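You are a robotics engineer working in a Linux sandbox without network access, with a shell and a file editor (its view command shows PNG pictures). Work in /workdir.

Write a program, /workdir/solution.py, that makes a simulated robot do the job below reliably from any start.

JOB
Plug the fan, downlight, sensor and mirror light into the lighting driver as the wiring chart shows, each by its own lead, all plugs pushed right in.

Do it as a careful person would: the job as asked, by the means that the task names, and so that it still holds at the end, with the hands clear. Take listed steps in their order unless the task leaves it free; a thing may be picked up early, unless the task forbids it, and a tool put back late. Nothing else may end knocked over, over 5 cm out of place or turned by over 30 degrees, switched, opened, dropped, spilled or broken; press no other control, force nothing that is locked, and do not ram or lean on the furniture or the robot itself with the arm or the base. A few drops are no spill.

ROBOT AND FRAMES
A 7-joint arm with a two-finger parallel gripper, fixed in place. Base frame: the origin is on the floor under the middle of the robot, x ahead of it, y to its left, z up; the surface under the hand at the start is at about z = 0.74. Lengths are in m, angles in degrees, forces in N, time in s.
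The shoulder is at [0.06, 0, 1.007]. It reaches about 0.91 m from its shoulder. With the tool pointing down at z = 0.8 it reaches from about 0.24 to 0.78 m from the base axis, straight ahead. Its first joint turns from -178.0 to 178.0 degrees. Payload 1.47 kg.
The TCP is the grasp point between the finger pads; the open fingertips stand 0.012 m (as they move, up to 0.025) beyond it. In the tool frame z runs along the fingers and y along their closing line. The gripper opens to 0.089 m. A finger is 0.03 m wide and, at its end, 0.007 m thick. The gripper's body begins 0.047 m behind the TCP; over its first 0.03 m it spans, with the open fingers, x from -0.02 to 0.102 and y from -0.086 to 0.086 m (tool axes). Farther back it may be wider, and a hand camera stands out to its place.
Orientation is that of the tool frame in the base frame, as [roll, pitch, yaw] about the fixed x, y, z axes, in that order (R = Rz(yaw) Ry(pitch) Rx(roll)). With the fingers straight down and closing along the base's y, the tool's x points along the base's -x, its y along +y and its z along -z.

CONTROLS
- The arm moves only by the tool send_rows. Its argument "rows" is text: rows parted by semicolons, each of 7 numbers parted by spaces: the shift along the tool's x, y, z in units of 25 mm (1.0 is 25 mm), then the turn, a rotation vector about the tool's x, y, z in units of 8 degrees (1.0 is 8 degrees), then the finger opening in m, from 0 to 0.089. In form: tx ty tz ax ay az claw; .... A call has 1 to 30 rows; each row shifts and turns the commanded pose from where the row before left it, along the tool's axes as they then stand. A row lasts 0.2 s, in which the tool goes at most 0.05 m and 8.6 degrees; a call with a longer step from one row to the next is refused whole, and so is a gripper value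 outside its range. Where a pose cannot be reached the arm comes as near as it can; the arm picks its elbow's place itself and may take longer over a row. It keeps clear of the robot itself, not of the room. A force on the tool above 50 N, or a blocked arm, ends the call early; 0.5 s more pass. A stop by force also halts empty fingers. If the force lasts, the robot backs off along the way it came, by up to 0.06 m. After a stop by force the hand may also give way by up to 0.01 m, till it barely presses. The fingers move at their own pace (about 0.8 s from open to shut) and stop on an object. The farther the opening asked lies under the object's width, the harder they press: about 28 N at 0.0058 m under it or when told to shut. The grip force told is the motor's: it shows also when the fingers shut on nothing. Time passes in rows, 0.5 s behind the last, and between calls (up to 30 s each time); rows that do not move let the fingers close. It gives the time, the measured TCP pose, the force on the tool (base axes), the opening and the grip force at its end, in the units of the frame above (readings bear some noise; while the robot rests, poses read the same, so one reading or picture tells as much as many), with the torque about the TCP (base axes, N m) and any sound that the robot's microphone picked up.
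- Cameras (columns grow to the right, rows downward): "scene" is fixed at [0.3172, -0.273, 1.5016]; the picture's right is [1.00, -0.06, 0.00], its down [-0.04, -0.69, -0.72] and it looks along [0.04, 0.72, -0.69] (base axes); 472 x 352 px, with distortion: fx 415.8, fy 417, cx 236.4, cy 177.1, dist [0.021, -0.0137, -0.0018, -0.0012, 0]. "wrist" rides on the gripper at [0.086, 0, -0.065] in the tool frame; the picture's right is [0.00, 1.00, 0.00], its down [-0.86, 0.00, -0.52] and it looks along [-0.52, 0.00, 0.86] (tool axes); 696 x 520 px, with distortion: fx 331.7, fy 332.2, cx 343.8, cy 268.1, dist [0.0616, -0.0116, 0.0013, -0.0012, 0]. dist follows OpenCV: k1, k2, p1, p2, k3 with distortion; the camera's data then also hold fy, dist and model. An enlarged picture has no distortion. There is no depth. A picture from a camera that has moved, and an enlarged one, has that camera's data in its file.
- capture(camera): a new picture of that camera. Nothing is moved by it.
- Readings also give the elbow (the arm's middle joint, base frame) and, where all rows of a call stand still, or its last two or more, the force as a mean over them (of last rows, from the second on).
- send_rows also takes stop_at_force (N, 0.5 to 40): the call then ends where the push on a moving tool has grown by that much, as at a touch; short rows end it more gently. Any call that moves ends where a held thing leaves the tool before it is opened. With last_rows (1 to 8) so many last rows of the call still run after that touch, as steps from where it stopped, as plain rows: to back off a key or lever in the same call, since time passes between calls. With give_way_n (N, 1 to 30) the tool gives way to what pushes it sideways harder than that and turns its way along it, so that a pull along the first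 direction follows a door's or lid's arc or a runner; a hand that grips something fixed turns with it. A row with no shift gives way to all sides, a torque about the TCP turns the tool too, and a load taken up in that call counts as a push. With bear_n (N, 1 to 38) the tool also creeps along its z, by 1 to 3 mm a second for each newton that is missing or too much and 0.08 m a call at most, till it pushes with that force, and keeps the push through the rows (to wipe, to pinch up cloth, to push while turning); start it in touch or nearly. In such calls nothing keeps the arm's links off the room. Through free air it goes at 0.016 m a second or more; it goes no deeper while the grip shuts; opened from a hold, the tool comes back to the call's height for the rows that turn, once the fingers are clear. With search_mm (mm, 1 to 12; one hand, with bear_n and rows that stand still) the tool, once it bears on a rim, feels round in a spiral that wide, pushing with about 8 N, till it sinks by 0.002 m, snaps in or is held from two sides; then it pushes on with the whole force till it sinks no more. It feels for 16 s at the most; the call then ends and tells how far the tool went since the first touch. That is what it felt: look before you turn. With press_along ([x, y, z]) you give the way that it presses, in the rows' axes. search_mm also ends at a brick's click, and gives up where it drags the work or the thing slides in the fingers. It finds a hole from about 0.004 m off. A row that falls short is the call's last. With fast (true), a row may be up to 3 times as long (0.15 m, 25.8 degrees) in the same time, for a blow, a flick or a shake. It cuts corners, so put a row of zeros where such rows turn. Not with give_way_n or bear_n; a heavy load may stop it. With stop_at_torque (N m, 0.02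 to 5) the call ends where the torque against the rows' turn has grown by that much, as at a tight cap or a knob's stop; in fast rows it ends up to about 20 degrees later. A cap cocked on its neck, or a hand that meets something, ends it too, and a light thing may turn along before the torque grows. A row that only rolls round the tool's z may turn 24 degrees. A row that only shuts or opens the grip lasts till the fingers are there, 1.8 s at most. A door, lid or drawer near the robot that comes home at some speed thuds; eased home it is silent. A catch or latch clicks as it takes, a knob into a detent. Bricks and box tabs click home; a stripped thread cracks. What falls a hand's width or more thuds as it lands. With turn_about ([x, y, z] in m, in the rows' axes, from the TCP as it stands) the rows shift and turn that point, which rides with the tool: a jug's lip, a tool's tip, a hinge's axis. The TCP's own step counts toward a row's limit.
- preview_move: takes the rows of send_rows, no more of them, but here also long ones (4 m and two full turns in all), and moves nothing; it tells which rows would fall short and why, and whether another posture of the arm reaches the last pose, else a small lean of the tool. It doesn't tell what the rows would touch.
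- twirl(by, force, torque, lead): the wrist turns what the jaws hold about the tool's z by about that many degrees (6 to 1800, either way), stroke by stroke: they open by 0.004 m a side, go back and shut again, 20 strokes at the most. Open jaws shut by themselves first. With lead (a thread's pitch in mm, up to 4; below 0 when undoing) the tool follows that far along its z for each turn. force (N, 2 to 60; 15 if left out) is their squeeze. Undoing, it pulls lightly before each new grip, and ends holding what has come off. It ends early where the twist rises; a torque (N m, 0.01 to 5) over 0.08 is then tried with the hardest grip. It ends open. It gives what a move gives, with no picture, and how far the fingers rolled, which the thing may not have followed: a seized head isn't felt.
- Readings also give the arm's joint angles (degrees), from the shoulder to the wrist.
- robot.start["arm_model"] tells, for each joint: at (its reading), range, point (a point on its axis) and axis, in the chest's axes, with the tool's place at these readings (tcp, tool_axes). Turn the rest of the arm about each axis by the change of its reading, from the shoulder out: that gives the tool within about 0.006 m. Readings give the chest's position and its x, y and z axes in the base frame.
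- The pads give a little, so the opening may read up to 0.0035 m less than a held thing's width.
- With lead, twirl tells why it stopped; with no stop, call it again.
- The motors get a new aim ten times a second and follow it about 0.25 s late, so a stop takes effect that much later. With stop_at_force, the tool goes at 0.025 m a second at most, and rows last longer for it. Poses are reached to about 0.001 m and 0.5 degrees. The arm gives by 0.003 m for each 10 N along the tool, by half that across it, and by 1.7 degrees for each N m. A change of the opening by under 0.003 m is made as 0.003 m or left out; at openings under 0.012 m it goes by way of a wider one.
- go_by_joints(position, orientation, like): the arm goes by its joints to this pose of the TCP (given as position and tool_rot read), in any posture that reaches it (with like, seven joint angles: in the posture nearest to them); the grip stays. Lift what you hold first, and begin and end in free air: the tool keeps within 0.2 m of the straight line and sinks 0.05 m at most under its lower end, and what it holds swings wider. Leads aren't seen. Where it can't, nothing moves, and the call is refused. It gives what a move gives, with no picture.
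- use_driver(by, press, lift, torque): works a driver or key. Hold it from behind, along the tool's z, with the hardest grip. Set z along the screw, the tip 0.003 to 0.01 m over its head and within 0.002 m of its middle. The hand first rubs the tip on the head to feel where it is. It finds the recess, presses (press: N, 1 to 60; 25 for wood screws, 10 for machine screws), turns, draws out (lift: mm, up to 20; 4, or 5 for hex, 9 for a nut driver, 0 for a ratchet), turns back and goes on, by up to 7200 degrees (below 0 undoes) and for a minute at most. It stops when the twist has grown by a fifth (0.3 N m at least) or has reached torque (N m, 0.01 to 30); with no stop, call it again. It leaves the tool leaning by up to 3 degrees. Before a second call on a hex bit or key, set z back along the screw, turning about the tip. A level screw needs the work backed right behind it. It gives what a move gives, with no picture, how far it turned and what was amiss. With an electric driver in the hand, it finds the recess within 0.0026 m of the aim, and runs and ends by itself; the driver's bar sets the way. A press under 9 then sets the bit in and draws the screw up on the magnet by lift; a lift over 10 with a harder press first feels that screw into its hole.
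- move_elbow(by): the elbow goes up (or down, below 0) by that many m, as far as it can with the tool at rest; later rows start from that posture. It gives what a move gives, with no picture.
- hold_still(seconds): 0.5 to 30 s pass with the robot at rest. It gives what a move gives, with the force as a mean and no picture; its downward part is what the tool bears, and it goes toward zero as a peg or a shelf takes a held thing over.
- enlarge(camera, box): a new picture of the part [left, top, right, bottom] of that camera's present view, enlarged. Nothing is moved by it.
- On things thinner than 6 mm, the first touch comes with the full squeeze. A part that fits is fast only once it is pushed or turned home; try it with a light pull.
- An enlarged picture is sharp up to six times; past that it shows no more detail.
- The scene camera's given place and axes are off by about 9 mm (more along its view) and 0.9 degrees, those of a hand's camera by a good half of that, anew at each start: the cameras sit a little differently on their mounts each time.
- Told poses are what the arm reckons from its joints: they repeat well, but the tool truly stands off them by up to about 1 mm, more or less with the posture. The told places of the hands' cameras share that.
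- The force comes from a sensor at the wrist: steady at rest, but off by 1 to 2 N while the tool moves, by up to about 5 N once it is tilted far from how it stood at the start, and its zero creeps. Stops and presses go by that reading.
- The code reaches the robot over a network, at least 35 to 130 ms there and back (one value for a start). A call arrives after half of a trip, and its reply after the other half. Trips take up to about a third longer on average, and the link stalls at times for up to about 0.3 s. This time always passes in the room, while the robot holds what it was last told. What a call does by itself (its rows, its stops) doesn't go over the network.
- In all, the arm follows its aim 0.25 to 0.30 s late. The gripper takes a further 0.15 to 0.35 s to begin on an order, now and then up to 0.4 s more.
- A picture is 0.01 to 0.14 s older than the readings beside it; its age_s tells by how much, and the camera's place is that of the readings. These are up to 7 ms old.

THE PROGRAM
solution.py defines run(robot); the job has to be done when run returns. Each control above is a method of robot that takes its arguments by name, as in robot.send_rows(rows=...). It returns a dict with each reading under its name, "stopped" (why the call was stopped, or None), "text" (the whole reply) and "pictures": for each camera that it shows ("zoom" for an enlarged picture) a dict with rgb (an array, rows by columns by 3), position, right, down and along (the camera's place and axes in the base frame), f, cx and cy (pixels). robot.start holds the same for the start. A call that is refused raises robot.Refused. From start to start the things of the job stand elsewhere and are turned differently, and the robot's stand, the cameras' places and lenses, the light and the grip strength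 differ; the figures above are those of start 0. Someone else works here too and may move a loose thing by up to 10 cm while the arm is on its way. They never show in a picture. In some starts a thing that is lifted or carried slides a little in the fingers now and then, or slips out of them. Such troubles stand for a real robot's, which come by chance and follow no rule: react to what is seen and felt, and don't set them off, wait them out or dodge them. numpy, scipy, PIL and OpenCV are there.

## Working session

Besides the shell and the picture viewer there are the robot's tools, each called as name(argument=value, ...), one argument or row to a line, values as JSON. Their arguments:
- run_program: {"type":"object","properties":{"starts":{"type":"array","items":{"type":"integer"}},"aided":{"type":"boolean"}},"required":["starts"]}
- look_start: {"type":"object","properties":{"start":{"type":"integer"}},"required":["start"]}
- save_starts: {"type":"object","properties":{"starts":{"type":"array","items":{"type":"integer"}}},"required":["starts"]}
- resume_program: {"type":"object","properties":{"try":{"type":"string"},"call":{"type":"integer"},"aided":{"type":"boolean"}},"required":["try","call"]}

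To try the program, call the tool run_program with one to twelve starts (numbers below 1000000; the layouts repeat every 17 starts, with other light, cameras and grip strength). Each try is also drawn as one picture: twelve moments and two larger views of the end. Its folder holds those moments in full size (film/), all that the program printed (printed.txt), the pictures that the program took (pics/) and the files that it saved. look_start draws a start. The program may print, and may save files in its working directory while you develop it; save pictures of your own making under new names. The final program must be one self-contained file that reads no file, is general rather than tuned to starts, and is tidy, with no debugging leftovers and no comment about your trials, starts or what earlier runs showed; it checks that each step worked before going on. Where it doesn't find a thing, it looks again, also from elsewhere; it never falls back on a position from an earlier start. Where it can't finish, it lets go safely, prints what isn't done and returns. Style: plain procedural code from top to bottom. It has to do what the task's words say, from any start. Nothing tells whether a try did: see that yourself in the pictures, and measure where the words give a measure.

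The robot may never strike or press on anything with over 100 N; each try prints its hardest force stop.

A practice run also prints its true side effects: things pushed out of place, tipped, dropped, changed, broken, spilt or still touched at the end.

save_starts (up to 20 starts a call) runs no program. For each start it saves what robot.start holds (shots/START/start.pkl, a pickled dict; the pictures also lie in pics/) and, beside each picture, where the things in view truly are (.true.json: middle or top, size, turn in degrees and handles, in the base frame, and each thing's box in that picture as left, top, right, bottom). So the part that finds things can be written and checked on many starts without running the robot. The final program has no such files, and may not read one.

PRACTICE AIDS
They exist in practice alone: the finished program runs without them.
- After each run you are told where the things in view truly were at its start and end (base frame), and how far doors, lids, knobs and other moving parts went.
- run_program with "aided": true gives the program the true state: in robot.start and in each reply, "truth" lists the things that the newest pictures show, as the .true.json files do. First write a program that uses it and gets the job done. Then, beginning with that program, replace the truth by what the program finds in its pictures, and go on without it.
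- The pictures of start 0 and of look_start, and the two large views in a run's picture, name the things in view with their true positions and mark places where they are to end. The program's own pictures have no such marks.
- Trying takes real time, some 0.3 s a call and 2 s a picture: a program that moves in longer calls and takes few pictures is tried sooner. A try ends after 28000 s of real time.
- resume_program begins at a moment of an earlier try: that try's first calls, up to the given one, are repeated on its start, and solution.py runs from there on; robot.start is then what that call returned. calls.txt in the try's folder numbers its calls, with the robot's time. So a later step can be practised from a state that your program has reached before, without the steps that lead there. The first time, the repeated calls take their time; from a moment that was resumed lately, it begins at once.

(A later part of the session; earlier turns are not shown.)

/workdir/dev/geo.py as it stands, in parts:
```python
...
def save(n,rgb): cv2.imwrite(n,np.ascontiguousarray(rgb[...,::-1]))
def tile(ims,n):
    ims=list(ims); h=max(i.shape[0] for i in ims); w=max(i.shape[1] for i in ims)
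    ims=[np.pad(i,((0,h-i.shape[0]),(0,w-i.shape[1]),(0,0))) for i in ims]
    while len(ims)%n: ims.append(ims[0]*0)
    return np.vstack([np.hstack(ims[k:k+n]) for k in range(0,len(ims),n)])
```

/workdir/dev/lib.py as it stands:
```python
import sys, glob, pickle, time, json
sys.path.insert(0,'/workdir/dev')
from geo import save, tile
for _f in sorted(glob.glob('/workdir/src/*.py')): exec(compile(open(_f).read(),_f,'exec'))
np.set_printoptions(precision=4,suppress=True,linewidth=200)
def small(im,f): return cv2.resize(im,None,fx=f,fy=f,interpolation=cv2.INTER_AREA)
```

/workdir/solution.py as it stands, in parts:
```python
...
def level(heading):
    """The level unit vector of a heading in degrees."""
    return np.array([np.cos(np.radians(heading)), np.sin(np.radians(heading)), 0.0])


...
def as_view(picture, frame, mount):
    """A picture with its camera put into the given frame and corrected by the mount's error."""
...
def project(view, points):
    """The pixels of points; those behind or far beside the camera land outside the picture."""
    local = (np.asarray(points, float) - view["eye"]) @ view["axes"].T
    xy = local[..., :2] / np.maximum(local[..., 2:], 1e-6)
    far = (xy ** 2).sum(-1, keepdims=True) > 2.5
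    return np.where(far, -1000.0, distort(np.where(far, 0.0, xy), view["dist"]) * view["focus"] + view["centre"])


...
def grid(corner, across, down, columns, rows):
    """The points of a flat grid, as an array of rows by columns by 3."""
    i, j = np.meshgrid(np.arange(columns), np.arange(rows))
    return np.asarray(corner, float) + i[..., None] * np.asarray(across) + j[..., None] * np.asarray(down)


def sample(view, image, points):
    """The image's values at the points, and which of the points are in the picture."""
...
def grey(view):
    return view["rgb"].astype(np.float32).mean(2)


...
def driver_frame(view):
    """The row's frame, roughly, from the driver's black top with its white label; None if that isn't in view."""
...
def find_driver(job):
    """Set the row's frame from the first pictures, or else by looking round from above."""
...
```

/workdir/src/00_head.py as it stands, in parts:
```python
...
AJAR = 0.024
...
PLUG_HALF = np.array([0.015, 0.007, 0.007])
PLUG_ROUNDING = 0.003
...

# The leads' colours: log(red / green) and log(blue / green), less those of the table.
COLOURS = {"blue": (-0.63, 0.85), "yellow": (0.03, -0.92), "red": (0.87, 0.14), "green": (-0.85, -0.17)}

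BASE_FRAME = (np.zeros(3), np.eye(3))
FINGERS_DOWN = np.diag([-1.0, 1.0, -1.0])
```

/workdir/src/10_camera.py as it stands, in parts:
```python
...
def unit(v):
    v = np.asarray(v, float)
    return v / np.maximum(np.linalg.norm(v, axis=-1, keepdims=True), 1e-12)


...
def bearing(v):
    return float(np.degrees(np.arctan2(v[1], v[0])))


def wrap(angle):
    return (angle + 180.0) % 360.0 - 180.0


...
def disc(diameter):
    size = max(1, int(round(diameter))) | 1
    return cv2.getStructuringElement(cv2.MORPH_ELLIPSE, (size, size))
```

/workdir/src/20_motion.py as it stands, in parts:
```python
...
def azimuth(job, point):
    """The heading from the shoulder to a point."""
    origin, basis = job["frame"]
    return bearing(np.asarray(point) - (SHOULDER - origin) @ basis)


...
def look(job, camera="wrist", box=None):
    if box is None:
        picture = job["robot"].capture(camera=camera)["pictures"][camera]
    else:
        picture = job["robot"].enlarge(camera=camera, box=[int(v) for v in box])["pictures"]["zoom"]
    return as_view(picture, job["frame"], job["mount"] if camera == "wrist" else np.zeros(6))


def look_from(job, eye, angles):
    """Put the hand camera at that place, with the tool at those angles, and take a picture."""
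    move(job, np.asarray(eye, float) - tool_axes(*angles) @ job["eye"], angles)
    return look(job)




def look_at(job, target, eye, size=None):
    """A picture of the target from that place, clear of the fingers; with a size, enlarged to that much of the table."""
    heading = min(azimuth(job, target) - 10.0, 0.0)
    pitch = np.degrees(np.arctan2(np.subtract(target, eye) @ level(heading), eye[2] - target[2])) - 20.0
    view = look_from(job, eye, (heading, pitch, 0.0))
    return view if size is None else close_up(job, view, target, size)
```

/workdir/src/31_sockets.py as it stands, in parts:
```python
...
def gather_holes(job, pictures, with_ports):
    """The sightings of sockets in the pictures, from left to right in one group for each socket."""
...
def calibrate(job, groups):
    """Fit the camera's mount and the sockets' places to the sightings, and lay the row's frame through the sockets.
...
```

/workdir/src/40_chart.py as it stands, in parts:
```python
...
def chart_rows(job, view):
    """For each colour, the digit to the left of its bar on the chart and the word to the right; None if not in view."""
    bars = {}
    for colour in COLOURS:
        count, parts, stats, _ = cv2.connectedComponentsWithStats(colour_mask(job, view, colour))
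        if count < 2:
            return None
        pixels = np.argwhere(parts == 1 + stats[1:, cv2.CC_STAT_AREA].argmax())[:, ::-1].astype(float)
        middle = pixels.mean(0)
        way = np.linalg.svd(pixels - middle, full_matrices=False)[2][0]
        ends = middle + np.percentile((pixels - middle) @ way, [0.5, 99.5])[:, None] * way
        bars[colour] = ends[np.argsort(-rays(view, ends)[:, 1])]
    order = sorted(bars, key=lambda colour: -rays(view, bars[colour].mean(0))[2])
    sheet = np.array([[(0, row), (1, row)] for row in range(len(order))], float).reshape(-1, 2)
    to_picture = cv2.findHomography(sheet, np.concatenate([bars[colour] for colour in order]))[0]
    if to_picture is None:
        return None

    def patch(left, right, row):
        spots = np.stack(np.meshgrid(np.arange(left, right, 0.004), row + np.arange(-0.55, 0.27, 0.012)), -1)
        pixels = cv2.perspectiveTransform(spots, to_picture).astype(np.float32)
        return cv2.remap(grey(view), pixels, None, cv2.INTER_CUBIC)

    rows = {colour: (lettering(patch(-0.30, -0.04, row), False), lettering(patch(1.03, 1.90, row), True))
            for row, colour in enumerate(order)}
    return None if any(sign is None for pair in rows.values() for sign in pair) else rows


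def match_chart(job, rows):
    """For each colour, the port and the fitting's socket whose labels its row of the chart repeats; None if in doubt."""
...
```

```bash
cd /workdir && cat > src/15_colour.py <<'EOF'
def chroma(rgb):
    """log(red / green) and log(blue / green): the same in light and shade."""
    smooth = cv2.GaussianBlur(rgb.astype(np.float32), (0, 0), 0.8) + 4
    return np.log(smooth[..., [0, 2]] / smooth[..., 1:2])


def colours_in(job, view):
    """The picture with each pixel marked as a lead's colour, as DARK, or as BARE."""
    if "colours" not in view:
        tint = chroma(view["rgb"]) - job["table_colour"]
        brightness = cv2.GaussianBlur(grey(view), (0, 0), 0.8)
        marks = np.where(brightness < 0.33 * np.percentile(brightness, 70), DARK, BARE).astype(np.uint8)
        for colour, hue in HUES.items():
            hue = np.array(hue, np.float32) / np.dot(hue, hue)
            toward, aside = tint @ hue, np.abs(tint[..., 0] * hue[1] - tint[..., 1] * hue[0])
            marks[(toward > 0.5) & (aside < 0.45 * toward)] = colour
        view["colours"] = marks
    return view["colours"]


def colours_at(job, view, points, marks=None):
    """The marks of the points in the hand camera's picture; HIDDEN outside it and behind the fingers."""
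    marks = colours_in(job, view) if marks is None else marks
    uv = np.rint(project(view, points)).astype(int)
    inside = ((uv >= 0) & (uv < marks.shape[::-1])).all(-1)
    local = (points - view["eye"]) @ view["axes"].T
    across, down = local[..., 0] / local[..., 2], local[..., 1] / local[..., 2]
    seen = inside & ((down < 0.19) | (np.abs(across) > 0.07 + 0.8 * down))
    return np.where(seen, marks[uv[..., 1] * seen, uv[..., 0] * seen], HIDDEN).astype(np.uint8)
EOF
python3 - <<'EOF'
s=open('/workdir/src/00_head.py').read()
a=s.index("# The leads' colours"); b=s.index("BASE_FRAME")
s=s[:a]+'''# What a pixel shows. A lead's hue is log(red / green) and log(blue / green), less those of the table.
BLUE, YELLOW, RED, GREEN, DARK, BARE, HIDDEN = range(7)
NAMES = {BLUE: "blue", YELLOW: "yellow", RED: "red", GREEN: "green"}
HUES = {BLUE: (-0.63, 0.85), YELLOW: (0.03, -0.92), RED: (0.87, 0.14), GREEN: (-0.85, -0.17)}

'''+s[b:]
open('/workdir/src/00_head.py','w').write(s)
s=open('/workdir/src/40_chart.py').read()
s=s.replace("for colour in COLOURS:","for colour in HUES:").replace("colour_mask(job, view, colour))","np.uint8(colours_in(job, view) == colour))")
open('/workdir/src/40_chart.py','w').write(s)
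s=open('/workdir/src/20_motion.py').read()
a=s.index("def look_at")
s=s[:a]+'''def close_up(job, view, target, size):
    """The part of the hand camera's view that shows that much around the target, enlarged."""
    height, width = view["rgb"].shape[:2]
    half = np.array([width / height, 1.0]) * view["focus"][0] * size / 2 / np.linalg.norm(target - view["eye"])
    half = np.minimum(half, [width / 2, height / 2])
    middle = np.clip(project(view, target), half, [width, height] - half)
    return look(job, box=[*(middle - half), *(middle + half)])


def look_at(job, target, eye):
    """A picture from that place, with the target clear of the fingers."""
    heading = min(azimuth(job, target) - 10.0, 0.0)
    pitch = np.degrees(np.arctan2(np.subtract(target, eye) @ level(heading), eye[2] - target[2])) - 20.0
    return look_from(job, eye, (heading, pitch, 0.0))
'''
open('/workdir/src/20_motion.py','w').write(s)
EOF
cat > src/45_survey.py <<'EOF'
def read_chart(job):
    """The chart's rows, seen from over the driver or else from beside it."""
    for y, heading in ((0.0, -10.0), (0.12, -25.0), (-0.12, 5.0), (0.12, 0.0), (-0.12, -25.0)):
        rows = chart_rows(job, look_from(job, (-0.08 - abs(y) / 2, y, 0.36), (heading, 33.0, 0.0)))
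        wiring = rows and match_chart(job, rows)
        if wiring:
            return wiring
    return None


def survey(job):
    """Find the driver, measure the eight sockets and the hand camera's mount. Tells whether all were found."""
    if not find_driver(job):
        return False
    view = look_from(job, (-0.16, 0.0, 0.34), (-10.0, 0.0, 0.0))
    job["frame"] = driver_frame(as_view(view["told"], BASE_FRAME, job["mount"])) or job["frame"]
    view = as_view(view["told"], job["frame"], job["mount"])
    tint, inside = sample(view, chroma(view["rgb"]), grid([-0.04, 0.25, 0], [0, -0.005, 0], [-0.005, 0, 0], 100, 30))
    job["table_colour"] = np.median(tint[inside], 0)
    pictures = []
    for shift in (0.0, 0.04, -0.04):
        for x, y, z, heading, pitch in SOCKET_VIEWS:
            pictures.append(look_from(job, (x, y + shift, z), (heading, pitch, 0.0))["told"])
        for with_ports in (False, True):
            groups = gather_holes(job, pictures, with_ports)
            error = calibrate(job, groups) if len(groups) >= 3 else np.inf
        if error < 1.0 and [s["is_port"] for s in job["sockets"]].count(True) == 4 and len(job["sockets"]) == 8:
            return True
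    return False
EOF
cat >> src/00_head.py <<'EOF'

# Where the hand camera stands to measure the sockets: x, y, z, and the tool's heading and pitch.
SOCKET_VIEWS = ((-0.09, 0.36, 0.19, -55, 0), (-0.16, 0.28, 0.15, 10, 25), (-0.14, 0.22, 0.18, 30, 5),
                (-0.16, 0.12, 0.15, 0, 25), (-0.16, -0.02, 0.15, -10, 25), (-0.09, 0.0, 0.19, -65, 0),
                (-0.16, -0.15, 0.15, -20, 25), (-0.16, -0.28, 0.15, -25, 25), (-0.10, -0.22, 0.19, -70, 0))
EOF
cat > dev/common.py <<'EOF'
import pickle, time
LOG=[]
def note(job,kind,**k):
    LOG.append(dict(kind=kind,frame=job['frame'],mount=job['mount'],table_colour=job.get('table_colour'),truth=job.get('truth'),**k))
def dump(): pickle.dump(LOG,open('log.pkl','wb'))
def new_job(robot):
    pic=robot.start['pictures']['wrist']
    R=Rotation.from_euler('xyz',robot.start['tool_rot'],degrees=True).as_matrix()
    return {'robot':robot,'reading':robot.start,'frame':BASE_FRAME,'mount':np.zeros(6),'claw':AJAR,'eye':(np.array(pic['position'])-robot.start['position'])@R,'sockets':[]}
EOF
cat > dev/run_collect.py <<'EOF'
def run(robot):
    job=new_job(robot)
    t=time.time(); print(survey(job),[ (round(s['at'][1],3),len(s['pictures'])) for s in job['sockets']],time.time()-t)
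    w=read_chart(job); print({NAMES[c]:[round(s['at'][1],3) for s in v] for c,v in w.items()})
    vs=[]; th={}
    for y in (-0.24,0,0.24):
        vs.append(look_at(job,np.array([-0.12,y,0]),np.array([-0.2,y,0.34]))['told'])
    job['truth']=robot.capture(camera='scene')['truth']+robot.start['truth']
    note(job,'map',views=vs)
    o,B=job['frame']; P={tuple(t['centre']):t['name'] for t in job['truth'] if 'plug' in t['name']}
    for c,n in list(P.items())[::2][:4]:
        p=(np.array(c)-o)@B; vs=[]
        for d in ((-0.09,0.09),(-0.09,-0.09),(0,0)):
            v=look_at(job,p,np.array([p[0]+d[0],p[1]+d[1],0.2])); vs.append(v['told'])
        note(job,'close',views=vs,at=p,name=n)
    dump()
EOF
cat > dev/build.sh <<'EOF'
#!/bin/bash
cd /workdir; python3 - "$@" <<'PY'
import glob,sys
parts=[open(f).read().strip('\n') for f in sorted(glob.glob('src/*.py'))+sys.argv[1:]]
open('solution.py','w').write('\n\n\n'.join(parts)+'\n')
PY
python3 -m py_compile solution.py
EOF
chmod +x dev/build.sh; dev/build.sh dev/common.py dev/run_collect.py
```

```text
(no output)
```

run_program(
  starts=[16,4,11,3],
  aided=true,
)

```text
start 16: the program ran to its end; ended at 64 s after 53 calls; force stops 0; side effects: none; picture: runs/009_start16/film.png
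truly, at the start (base frame, m): blue lead middle [0.45, -0.13, 0.745]; blue plug middle [0.473, 0.015, 0.747], turned -67.0 degrees; blue plug middle [0.514, 0.003, 0.747], turned 4.0 degrees; yellow lead middle [0.426, 0.232, 0.745]; yellow plug middle [0.388, 0.093, 0.747], turned 56.0 degrees; yellow plug middle [0.431, 0.086, 0.747], turned 30.0 degrees; red lead middle [0.401, 0.325, 0.743]; red plug middle [0.441, 0.184, 0.747], turned -9.0 degrees; red plug middle [0.481, 0.202, 0.747], turned 113.0 degrees; green lead middle [0.421, -0.131, 0.744]; green plug middle [0.312, -0.032, 0.747], turned -91.0 degrees; green plug middle [0.348, -0.004, 0.747], turned -139.0 degrees; wiring chart middle [0.802, 0.155, 0.873], turned -89.0 degrees
truly, at the end (base frame, m): blue lead middle [0.45, -0.13, 0.745]; blue plug middle [0.473, 0.015, 0.747], turned -67.0 degrees; blue plug middle [0.514, 0.003, 0.747], turned 4.0 degrees; yellow lead middle [0.426, 0.232, 0.745]; yellow plug middle [0.388, 0.093, 0.747], turned 56.0 degrees; yellow plug middle [0.431, 0.086, 0.747], turned 30.0 degrees; red lead middle [0.401, 0.325, 0.743]; green lead middle [0.421, -0.131, 0.744]; green plug middle [0.312, -0.032, 0.747], turned -91.0 degrees; green plug middle [0.348, -0.004, 0.747], turned -139.0 degrees
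True [(np.float64(0.325), 2), (np.float64(0.18), 3), (np.float64(0.069), 2), (np.float64(0.023), 3), (np.float64(-0.023), 3), (np.float64(-0.069), 3), (np.float64(-0.18), 4), (np.float64(-0.326), 3)] 35.075491189956665
{'blue': [np.float64(0.069), np.float64(0.18)], 'yellow': [np.float64(0.023), np.float64(-0.18)], 'red': [np.float64(-0.023), np.float64(0.325)], 'green': [np.float64(-0.069), np.float64(-0.326)]}

start 4: the program ran to its end; ended at 73 s after 53 calls; force stops 0; side effects: none; picture: runs/009_start4/film.png
truly, at the start (base frame, m): blue lead middle [0.603, 0.293, 0.744]; blue plug middle [0.496, 0.387, 0.747], turned 133.0 degrees; blue plug middle [0.525, 0.419, 0.747], turned 152.0 degrees; yellow lead middle [0.181, 0.583, 0.744]; yellow plug middle [0.22, 0.441, 0.747], turned 75.0 degrees; yellow plug middle [0.258, 0.459, 0.747], turned -65.0 degrees; red lead middle [0.174, 0.55, 0.744]; red plug middle [0.302, 0.48, 0.747], turned 160.0 degrees; red plug middle [0.32, 0.52, 0.747], turned -15.0 degrees; green lead middle [0.564, 0.25, 0.743]; green plug middle [0.437, 0.325, 0.747], turned -71.0 degrees; green plug middle [0.465, 0.359, 0.747], turned -122.0 degrees
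truly, at the end (base frame, m): blue lead middle [0.603, 0.293, 0.744]; blue plug middle [0.496, 0.387, 0.747], turned 133.0 degrees; blue plug middle [0.525, 0.419, 0.747], turned 152.0 degrees; yellow lead middle [0.181, 0.583, 0.744]; yellow plug middle [0.22, 0.441, 0.747], turned 75.0 degrees; yellow plug middle [0.258, 0.459, 0.747], turned -65.0 degrees; red lead middle [0.174, 0.55, 0.744]; red plug middle [0.302, 0.48, 0.747], turned 160.0 degrees; red plug middle [0.32, 0.52, 0.747], turned -15.0 degrees; green lead middle [0.564, 0.25, 0.743]; green plug middle [0.437, 0.325, 0.747], turned -71.0 degrees; green plug middle [0.465, 0.359, 0.747], turned -122.0 degrees; wiring chart middle [0.638, 0.669, 0.873], turned -64.0 degrees
True [(np.float64(0.325), 2), (np.float64(0.18), 4), (np.float64(0.069), 2), (np.float64(0.023), 3), (np.float64(-0.023), 3), (np.float64(-0.069), 3), (np.float64(-0.18), 4), (np.float64(-0.325), 3)] 37.294209718704224
{'blue': [np.float64(0.069), np.float64(0.18)], 'yellow': [np.float64(0.023), np.float64(-0.18)], 'red': [np.float64(-0.023), np.float64(0.325)], 'green': [np.float64(-0.069), np.float64(-0.325)]}

start 11: the program ran to its end; ended at 70 s after 53 calls; force stops 0; side effects: none; picture: runs/009_start11/film.png
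truly, at the start (base frame, m): blue lead middle [0.509, 0.194, 0.744]; blue plug middle [0.408, 0.315, 0.747], turned 114.0 degrees; blue plug middle [0.46, 0.32, 0.747], turned -3.0 degrees; yellow lead middle [0.063, 0.399, 0.742]; yellow plug middle [0.191, 0.322, 0.747], turned -131.0 degrees; yellow plug middle [0.201, 0.355, 0.747], turned -113.0 degrees; red lead middle [0.201, 0.41, 0.743]; red plug middle [0.341, 0.366, 0.747], turned 30.0 degrees; red plug middle [0.348, 0.41, 0.747], turned 171.0 degrees; green lead middle [0.514, 0.132, 0.743]; green plug middle [0.368, 0.149, 0.747], turned 121.0 degrees; green plug middle [0.378, 0.19, 0.747], turned -34.0 degrees
truly, at the end (base frame, m): blue lead middle [0.509, 0.194, 0.744]; blue plug middle [0.408, 0.315, 0.747], turned 114.0 degrees; blue plug middle [0.46, 0.32, 0.747], turned -3.0 degrees; yellow lead middle [0.063, 0.399, 0.742]; red plug middle [0.341, 0.366, 0.747], turned 30.0 degrees; green lead middle [0.514, 0.132, 0.743]; green plug middle [0.368, 0.149, 0.747], turned 121.0 degrees; green plug middle [0.378, 0.19, 0.747], turned -34.0 degrees; wiring chart middle [0.672, 0.478, 0.873], turned -43.0 degrees
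True [(np.float64(0.325), 2), (np.float64(0.18), 4), (np.float64(0.069), 2), (np.float64(0.023), 3), (np.float64(-0.023), 3), (np.float64(-0.069), 3), (np.float64(-0.18), 4), (np.float64(-0.325), 4)] 36.796708822250366
{'blue': [np.float64(0.069), np.float64(0.18)], 'yellow': [np.float64(0.023), np.float64(-0.18)], 'red': [np.float64(-0.023), np.float64(0.325)], 'green': [np.float64(-0.069), np.float64(-0.325)]}

start 3: the program ran to its end; ended at 71 s after 53 calls; force stops 0; side effects: none; picture: runs/009_start3/film.png
truly, at the start (base frame, m): blue lead middle [0.519, 0.256, 0.743]; blue plug middle [0.41, 0.327, 0.747], turned -115.0 degrees; blue plug middle [0.42, 0.37, 0.747], turned 90.0 degrees; yellow lead middle [0.202, 0.402, 0.743]; yellow plug middle [0.29, 0.281, 0.747], turned -165.0 degrees; yellow plug middle [0.318, 0.315, 0.747], turned -118.0 degrees; red lead middle [0.211, 0.473, 0.743]; red plug middle [0.31, 0.376, 0.747], turned -46.0 degrees; red plug middle [0.347, 0.4, 0.747], turned 141.0 degrees; green lead middle [0.446, 0.078, 0.743]; green plug middle [0.354, 0.193, 0.747], turned -90.0 degrees; green plug middle [0.392, 0.215, 0.747], turned -141.0 degrees
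truly, at the end (base frame, m): blue lead middle [0.519, 0.256, 0.743]; blue plug middle [0.41, 0.327, 0.747], turned -115.0 degrees; blue plug middle [0.42, 0.37, 0.747], turned 90.0 degrees; yellow lead middle [0.202, 0.402, 0.743]; yellow plug middle [0.29, 0.281, 0.747], turned -165.0 degrees; yellow plug middle [0.318, 0.315, 0.747], turned -118.0 degrees; red lead middle [0.211, 0.473, 0.743]; red plug middle [0.31, 0.376, 0.747], turned -46.0 degrees; red plug middle [0.347, 0.4, 0.747], turned 141.0 degrees; green lead middle [0.446, 0.078, 0.743]; green plug middle [0.354, 0.193, 0.747], turned -90.0 degrees; green plug middle [0.392, 0.215, 0.747], turned -141.0 degrees
True [(np.float64(0.325), 4), (np.float64(0.18), 3), (np.float64(0.069), 2), (np.float64(0.023), 3), (np.float64(-0.023), 3), (np.float64(-0.069), 3), (np.float64(-0.18), 5), (np.float64(-0.326), 3)] 36.916889905929565
{'blue': [np.float64(0.069), np.float64(0.18)], 'yellow': [np.float64(0.023), np.float64(-0.18)], 'red': [np.float64(-0.023), np.float64(0.325)], 'green': [np.float64(-0.069), np.float64(-0.326)]}
```

```bash
cd /workdir && cat > src/50_leads.py <<'EOF'
# ---------------------------------------------------------------- the leads and their plugs

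def plug_axes(angles):
    """A plug's axes, x toward its pin, from its heading, its pin's rise and its roll in degrees."""
    return Rotation.from_euler("ZYX", [angles[0], -angles[1], angles[2]], degrees=True).as_matrix()


def table_map(job, views, points):
    """The marks of a flat grid of points, each from the view that sees it most nearly from above."""
    marks, nearest = np.full(points.shape[:2], HIDDEN, np.uint8), np.full(points.shape[:2], np.inf)
    for view in views:
        shown = colours_in(job, view).copy()
        for socket in job["sockets"]:
            if socket.get("plugged"):
                corners = socket["at"] + np.array(list(itertools.product((0.0, -0.032), (-0.009, 0.009), (-0.009, 0.009))))
                cv2.fillConvexPoly(shown, cv2.convexHull(np.int32(project(view, corners))), DARK)
        seen = colours_at(job, view, points, shown)
        distance = np.where(seen == HIDDEN, np.inf, np.linalg.norm(points - view["eye"], axis=-1))
        marks, nearest = np.where(distance < nearest, seen, marks), np.minimum(distance, nearest)
    return marks


def plugs_on_map(marks, points, colour):
    """The middles and headings (either way round) of the patches of that colour that are too wide for cable."""
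    step = np.linalg.norm(points[0, 1] - points[0, 0])
    own = np.uint8(marks == colour)
    crossed = cv2.morphologyEx(own, cv2.MORPH_CLOSE, disc(0.009 / step)) & (marks < DARK)
    count, patches = cv2.connectedComponents(cv2.morphologyEx(own | crossed, cv2.MORPH_OPEN, disc(0.011 / step)))
    plugs = []
    for k in range(1, count):
        patch = points[patches == k]
        middle = patch.mean(0)
        if (own[patches == k]).sum() * step ** 2 > 0.00017:
            plugs.append((len(patch), middle, bearing(np.linalg.svd(patch - middle, full_matrices=False)[2][0])))
    return [plug[1:] for plug in sorted(plugs, key=lambda plug: -plug[0])]


def outline(view, at, angles):
    """Points evenly spread along the outline of a plug's body, as the camera sees it."""
    axes, sight = plug_axes(angles), unit(at - view["eye"])
    first = unit(np.cross(sight, axes[:, 0] + 0.01 * axes[:, 1]))
    turn = np.linspace(0, 2 * np.pi, 97)[:, None] + 0.01
    normals = np.cos(turn) * first + np.sin(turn) * np.cross(sight, first)
    for _ in range(2):
        rim = at + np.tanh(40 * normals @ axes) * (PLUG_HALF - PLUG_ROUNDING) @ axes.T + PLUG_ROUNDING * normals
        seen = unit(rim - view["eye"])
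        normals = unit(normals - seen * (normals * seen).sum(-1, keepdims=True))
    pixels = project(view, rim)
    along = np.concatenate([[0], np.cumsum(np.linalg.norm(np.diff(pixels, axis=0), axis=1))])
    even = np.linspace(0, along[-1], 60, endpoint=False)
    return np.stack([np.interp(even, along, pixels[:, k]) for k in (0, 1)], -1)


def edge_distances(job, view, colour, at):
    """For each pixel, how far it lies outside that colour's edge, in mm at the plug."""
    marks = colours_in(job, view)
    scale = 1000 * np.linalg.norm(at - view["eye"]) / view["focus"][0]
    own = cv2.morphologyEx(np.uint8(marks == colour), cv2.MORPH_CLOSE, disc(2.0 / scale))
    own = cv2.morphologyEx(own, cv2.MORPH_OPEN, disc(4.5 / scale))
    outside, inside = (cv2.distanceTransform(mask, cv2.DIST_L2, cv2.DIST_MASK_PRECISE) for mask in (1 - own, own))
    return cv2.GaussianBlur(np.minimum(outside, 1000) - inside + own - 0.5, (0, 0), 0.7) * scale


def fit_plug(job, views, colour, at, angles):
    """Fit a plug's body to that colour's edges in the views. Its "fit" is the share of its outline that lies on them."""
    edges = [edge_distances(job, view, colour, at) for view in views]

    def misses(x):
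        return np.concatenate([ndimage.map_coordinates(edge, outline(view, x[:3], x[3:]).T[::-1], order=1, mode="nearest")
                               for view, edge in zip(views, edges)])

    x = np.concatenate([at, angles])
    for tolerance in (2.0, 0.4):
        x = least_squares(lambda x: np.append(misses(x), x[4:] / 60), x, x_scale=[0.001] * 3 + [3.0] * 3,
                          diff_step=None, loss="cauchy", f_scale=tolerance, max_nfev=25).x
    return {"colour": colour, "at": x[:3], "angles": x[3:], "fit": np.mean(np.abs(misses(x)) < 1.0)}


def turn_pin_ahead(job, views, plug):
    """Turn the plug's angles round if its black boot and its cable lie ahead of it."""
    axes, votes = plug_axes(plug["angles"]), 0.0
    for side in (1, -1):
        boot, cable = (plug["at"] + grid([side * start, -0.002, 0], [side * 0.001, 0, 0], [0, 0.001, 0], 7, 5) @ axes.T
                       for start in (0.017, 0.028))
        for view in views:
            votes += side * (np.mean(colours_at(job, view, boot) == DARK) + np.mean(colours_at(job, view, cable) == plug["colour"]))
    if votes > 0:
        plug["angles"] = np.array([plug["angles"][0] + 180, -plug["angles"][1], -plug["angles"][2]])
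    plug["angles"][0] = wrap(plug["angles"][0])
    plug["votes"] = abs(votes) / len(views)


def lead_points(job, views, middle, reach):
    """The points near there where the views agree on seeing a lead, as rows of x, y, z and its colour."""
    step = 0.0015
    across = np.arange(-reach, reach, step)
    points = np.stack(np.meshgrid(middle[0] + across, middle[1] + across, np.arange(0.002, 0.08, step)), -1).reshape(-1, 3)
    seen = np.zeros((len(points), 0), np.uint8)
    for view in views:
        marks = colours_at(job, view, points)
        points, seen = points[marks != BARE], np.column_stack([seen, marks])[marks != BARE]
    counts = np.stack([(seen == colour).sum(1) for colour in HUES], 1)
    return np.column_stack([points, counts.argmax(1)])[counts.max(1) >= 2]
EOF
cat > dev/t_close.py <<'EOF'
exec(open('dev/lib.py').read())
PAL=np.array([(0,80,255),(255,220,0),(255,0,0),(0,200,0),(0,0,0),(200,190,170),(100,100,100)],np.uint8)
ims=[];maps=[]
for d in sorted(glob.glob('runs/009_*')):
    for e in pickle.load(open(d+'/log.pkl','rb')):
        job=dict(frame=e['frame'],mount=e['mount'],table_colour=e['table_colour'],sockets=[])
        vs=[as_view(p,job['frame'],job['mount']) for p in e['views']]
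        if e['kind']=='map':
            pts=grid([0.04,0.55,0.007],[0,-0.001,0],[-0.001,0,0],1100,340); t=time.time()
            m=table_map(job,vs,pts); im=PAL[m]
            for c in HUES:
                for at,h in plugs_on_map(m,pts,c): cv2.circle(im,(int((0.55-at[1])*1000),int((0.04-at[0])*1000)),20,(255,0,255),1)
            maps.append(im); continue
        c=[k for k in NAMES if NAMES[k] in e['name']][0]; p=e['at']
        pts=grid([p[0]+0.08,p[1]+0.08,0.007],[0,-0.001,0],[-0.001,0,0],160,160); t=time.time()
        m=table_map(job,vs[-1:],pts); at,h=min(plugs_on_map(m,pts,c),key=lambda q:np.linalg.norm(q[0]-p))
        pl=fit_plug(job,vs,c,at,[h,0,0]); turn_pin_ahead(job,vs,pl); t1=time.time()-t
        P=lead_points(job,vs,pl['at'],0.06)
        print(d[-7:],e['name'],((pl['at']-p)*1000).round(1),(pl['at'][2]*1000).round(1),pl['angles'].round(1),round(pl['fit'],2),round(pl['votes'],2),round(t1,2),round(time.time()-t-t1,2),len(P))
        row=[]
        for v in vs:
            u=project(v,pl['at']).astype(int); im=cv2.resize(np.pad(v['rgb'],((60,60),(60,60),(0,0)))[u[1]:u[1]+120,u[0]:u[0]+120],None,fx=2,fy=2)
            for q in outline(v,pl['at'],pl['angles']): cv2.circle(im,tuple(((q-u+60+0.5)*2-0.5).round().astype(int)),0,(255,255,255),-1)
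            row.append(im)
        top=np.zeros((240,240),np.float32); ij=np.clip(((pl['at'][:2]-P[:,:2])*2000+120).astype(int),0,239); np.maximum.at(top,(ij[:,0],ij[:,1]),P[:,2]); top=cv2.dilate(top,np.ones((3,3)))
        row.append(cv2.applyColorMap(np.uint8(np.clip(top/0.025,0,1)*255),cv2.COLORMAP_JET)[...,::-1]); ims.append(np.hstack(row))
save('view/a.png',tile(maps,1)); save('view/b.png',tile(ims,2))
EOF
python3 dev/t_close.py
```

```text
start11 blue plug [0.5 0.5 0.5] 7.6 [76.9 -0.1  0.9] 0.98 1.8 0.33 0.08 6312
start11 yellow plug [ 0.4  1.2 -0.5] 6.6 [-69.4   1.2   2.7] 0.92 1.38 0.37 0.07 5774
start11 red plug [0.2 0.9 0.4] 7.5 [-52.6  -2.    1.8] 0.94 1.5 0.39 0.08 5937
start11 green plug [-0.2  0.6 -0.4] 6.7 [121.9   2.8  -2.9] 0.96 1.61 0.31 0.07 5470
start16 blue plug [ 1.  -0.3  0.7] 7.7 [72.2 -0.9  4. ] 0.96 1.58 0.23 0.08 8383
start16 yellow plug [ 0.9 -0.9 -0.6] 6.4 [-99.1   1.8  -9.5] 0.93 1.37 0.28 0.09 6277
start16 red plug [ 1.5 -0.6 -0.1] 6.8 [-65.9   1.8   5.5] 0.92 1.4 0.35 0.11 8217
start16 green plug [ 1.  -0.1 -0.4] 6.6 [124.8   1.3  -5.5] 0.94 1.62 0.26 0.08 5886
_start3 blue plug [ 1.1  1.4 -0.3] 6.2 [120.6  -0.9   3.2] 0.88 1.66 0.4 0.08 7432
_start3 yellow plug [ 0.8 -0.6 -0.1] 6.4 [-90.2   1.  -15.3] 0.89 1.25 0.3 0.09 6000
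_start3 red plug [0.7 0.6 0.4] 6.8 [-77.9   1.6   1.6] 0.81 1.28 0.27 0.08 9250
_start3 green plug [1.  0.  0.7] 7.1 [74.3 -5.2 -1.7] 0.92 1.49 0.35 0.09 5239
_start4 blue plug [ 0.4 -0.2  1.4] 7.2 [92.3 -1.   0.3] 0.96 1.7 0.3 0.07 9446
_start4 yellow plug [ 0.9 -0.1  0.3] 6.2 [-114.9    1.2   -7.7] 0.92 1.26 0.3 0.07 6143
_start4 red plug [1.  0.7 0.7] 6.6 [-64.2  -0.4   0. ] 0.93 1.39 0.27 0.08 7918
_start4 green plug [1.  0.3 0. ] 5.9 [96.4  1.4 -4.6] 0.91 1.59 0.32 0.08 6137
```

View /workdir/view/a.png

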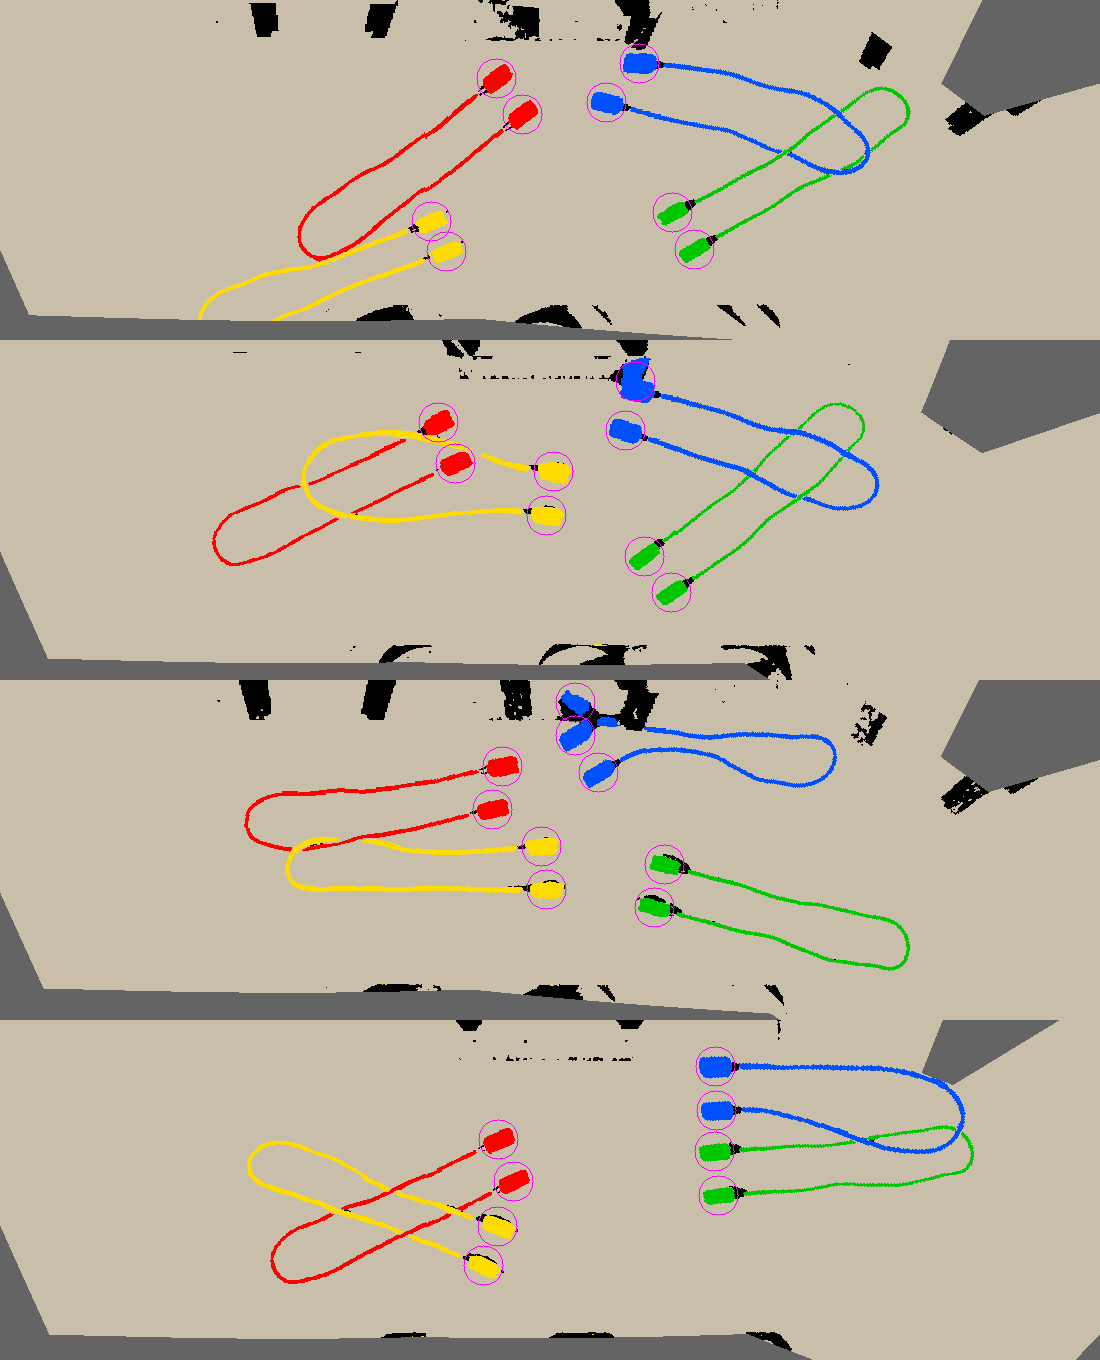

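View /workdir/view/b.png

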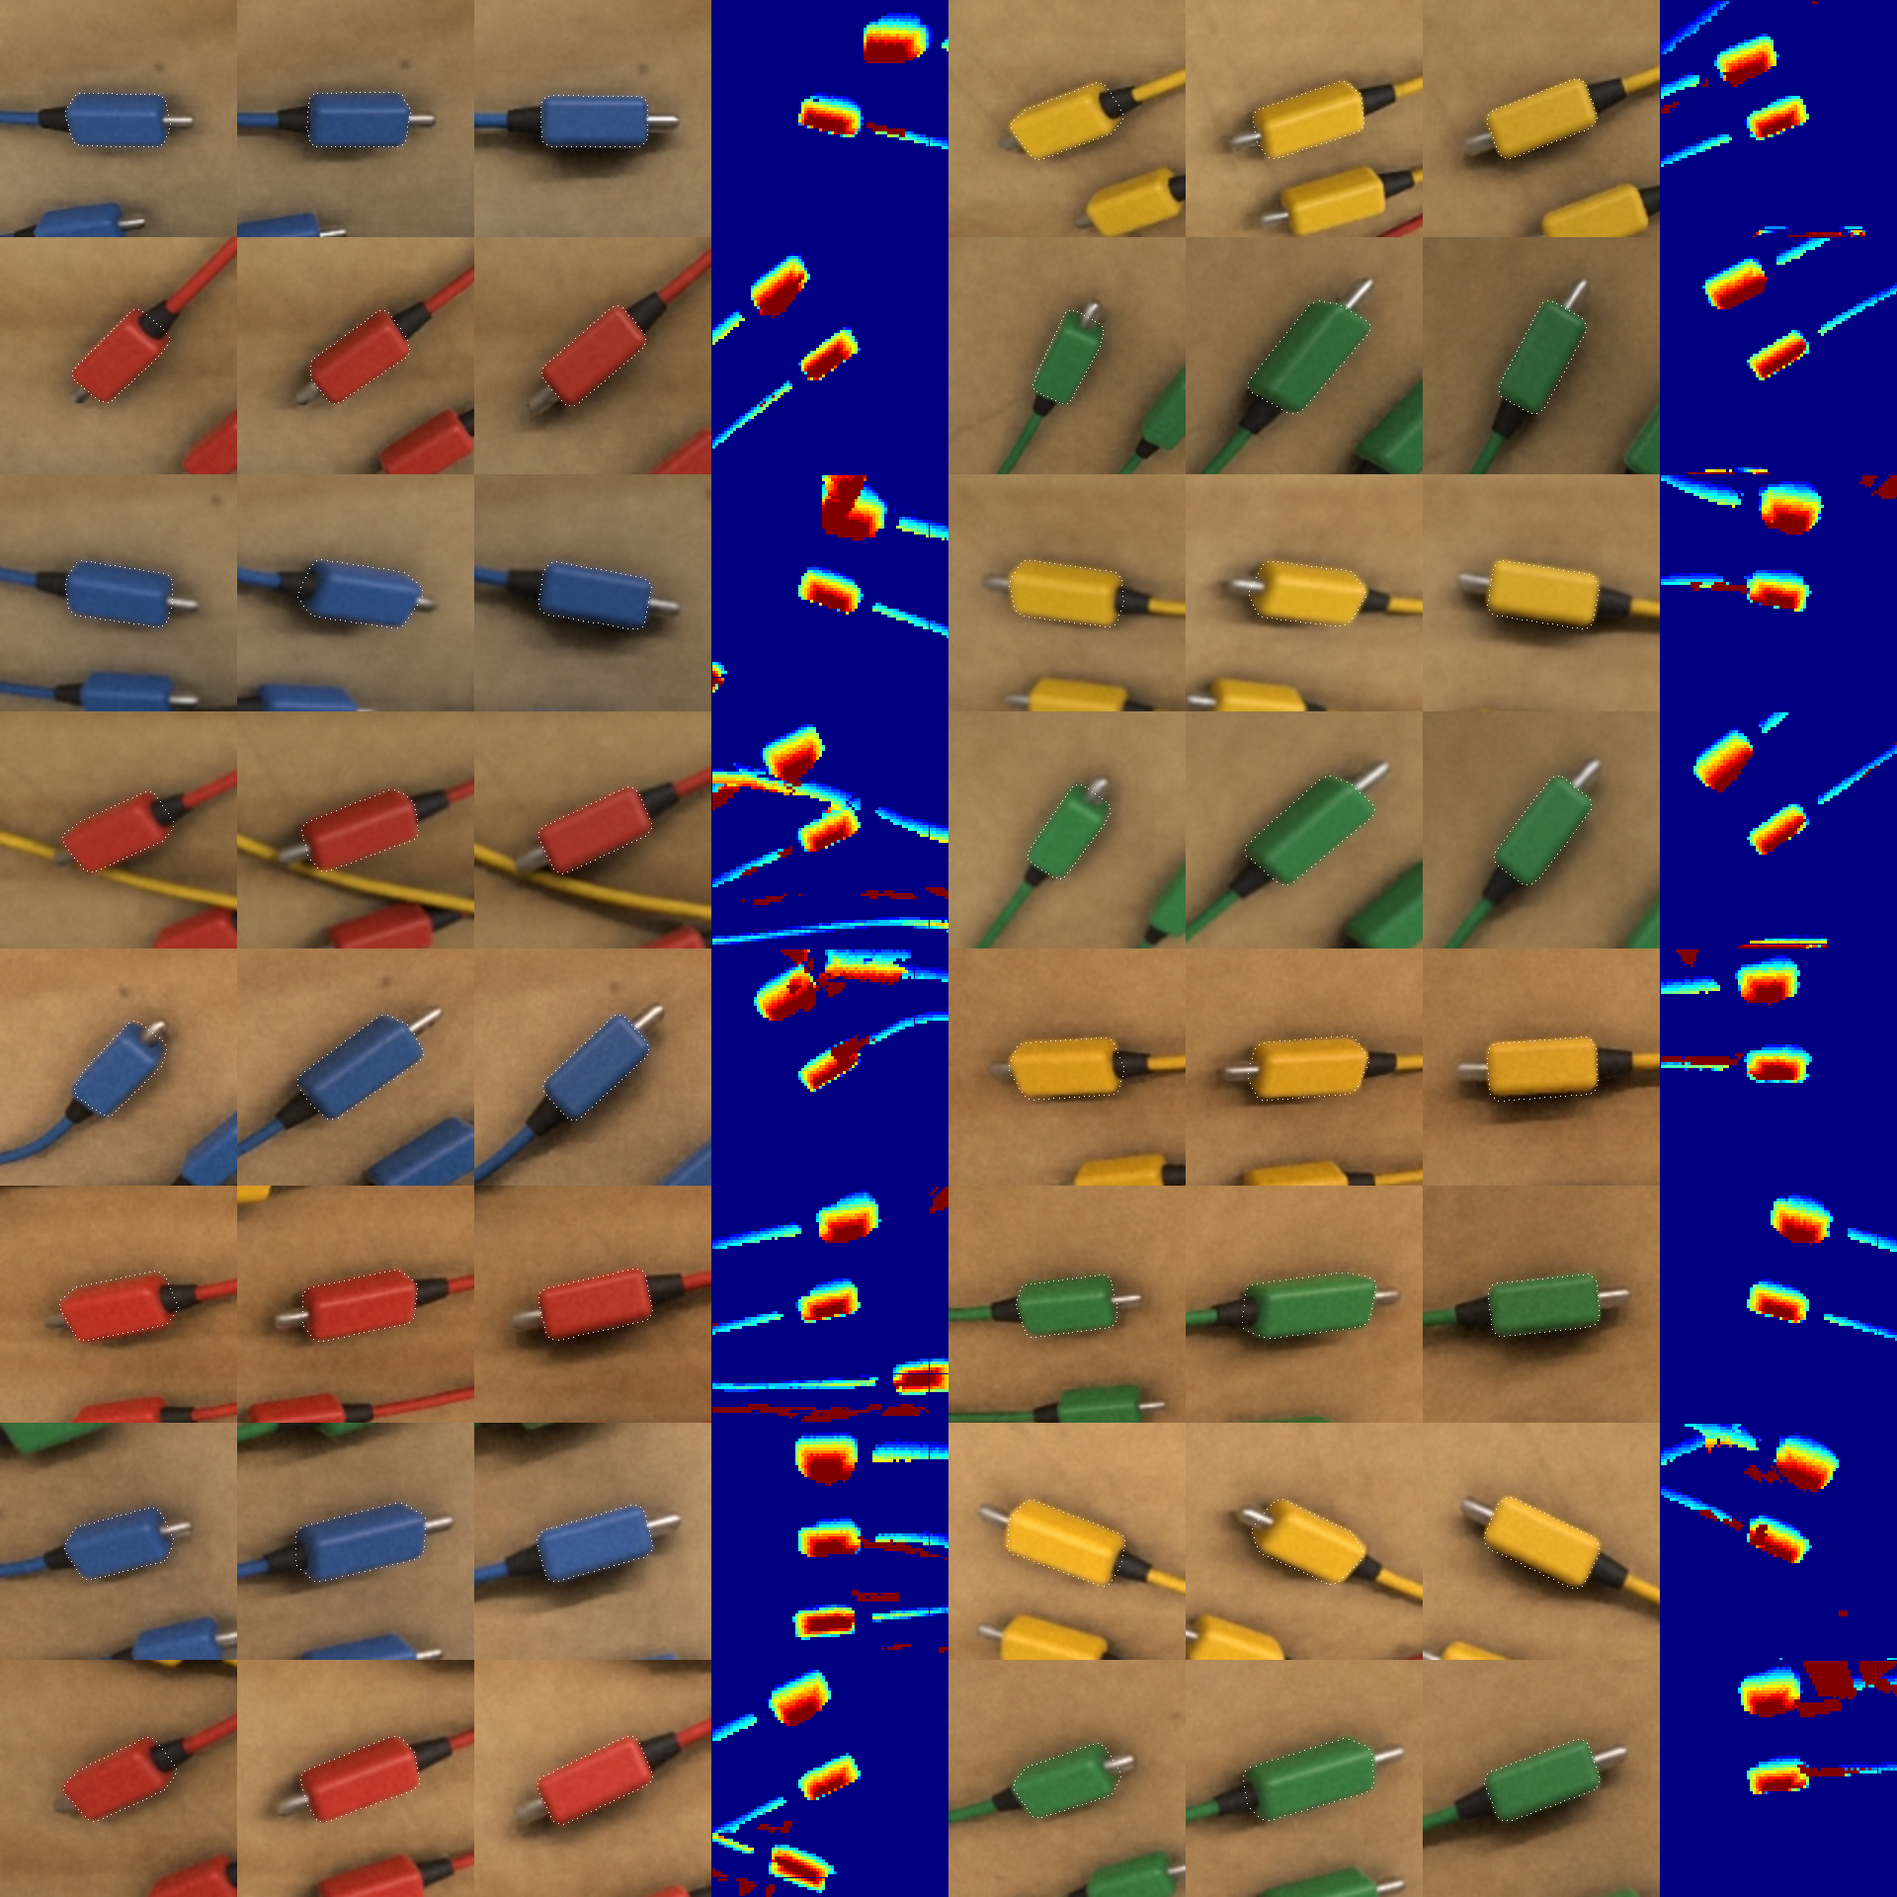

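```bash
cd /workdir && cat > dev/t_bright.py <<'EOF'
exec(open('dev/lib.py').read())
ims=[]
for d in ('runs/009_start16','runs/009_start3'):
    for e in pickle.load(open(d+'/log.pkl','rb')):
        if e['kind']=='map' or 'blue' not in e['name']: continue
        job=dict(frame=e['frame'],mount=e['mount'],table_colour=e['table_colour'],sockets=[])
        for p in e['views']:
            v=as_view(p,job['frame'],job['mount']); m=colours_in(job,v)
            u=project(v,[0,e['at'][1],0.007]).astype(int); sl=np.s_[max(u[1]-70,0):u[1]+70,u[0]-70:u[0]+70]
            b=v['rgb'].max(2)/np.percentile(v['rgb'].max(2),70)
            ims.append(np.vstack([cv2.resize(x,None,fx=2,fy=2) for x in (v['rgb'][sl],cv2.applyColorMap(np.uint8(np.clip(b[sl]*(m[sl]==0),0,1)*255),cv2.COLORMAP_JET)[...,::-1])]))
save('view/a.png',tile(ims,6))
# brightness percentiles of real lead pixels
for d in sorted(glob.glob('runs/009_*')):
    out={c:[] for c in HUES}
    for e in pickle.load(open(d+'/log.pkl','rb')):
        job=dict(frame=e['frame'],mount=e['mount'],table_colour=e['table_colour'],sockets=[])
        for p in e['views']:
            v=as_view(p,job['frame'],job['mount']); m=colours_in(job,v); b=v['rgb'].max(2)/np.percentile(v['rgb'].max(2),70)
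            for c in HUES: out[c].append(b[cv2.erode(np.uint8(m==c),disc(3))>0])
    print(d,{NAMES[c]:np.percentile(np.concatenate(o),[1,5,20,50,90]).round(2) for c,o in out.items()})
EOF
python3 dev/t_bright.py
```

```text
runs/009_start11 {'blue': array([0.17, 0.28, 0.57, 0.73, 0.86]), 'yellow': array([0.56, 0.59, 0.91, 1.12, 1.36]), 'red': array([0.3 , 0.51, 0.82, 0.97, 1.09]), 'green': array([0.35, 0.4 , 0.53, 0.63, 0.74])}
runs/009_start16 {'blue': array([0.12, 0.22, 0.53, 0.72, 0.88]), 'yellow': array([0.33, 0.55, 0.89, 1.18, 1.36]), 'red': array([0.32, 0.57, 0.86, 1.01, 1.15]), 'green': array([0.34, 0.4 , 0.54, 0.66, 0.83])}
runs/009_start3 {'blue': array([0.12, 0.17, 0.37, 0.57, 0.76]), 'yellow': array([0.27, 0.51, 0.93, 1.23, 1.41]), 'red': array([0.35, 0.69, 0.92, 1.06, 1.19]), 'green': array([0.32, 0.4 , 0.53, 0.63, 0.73])}
runs/009_start4 {'blue': array([0.36, 0.43, 0.54, 0.65, 0.83]), 'yellow': array([0.35, 0.56, 0.79, 1.16, 1.34]), 'red': array([0.33, 0.47, 0.85, 0.99, 1.12]), 'green': array([0.34, 0.42, 0.54, 0.64, 0.78])}
```

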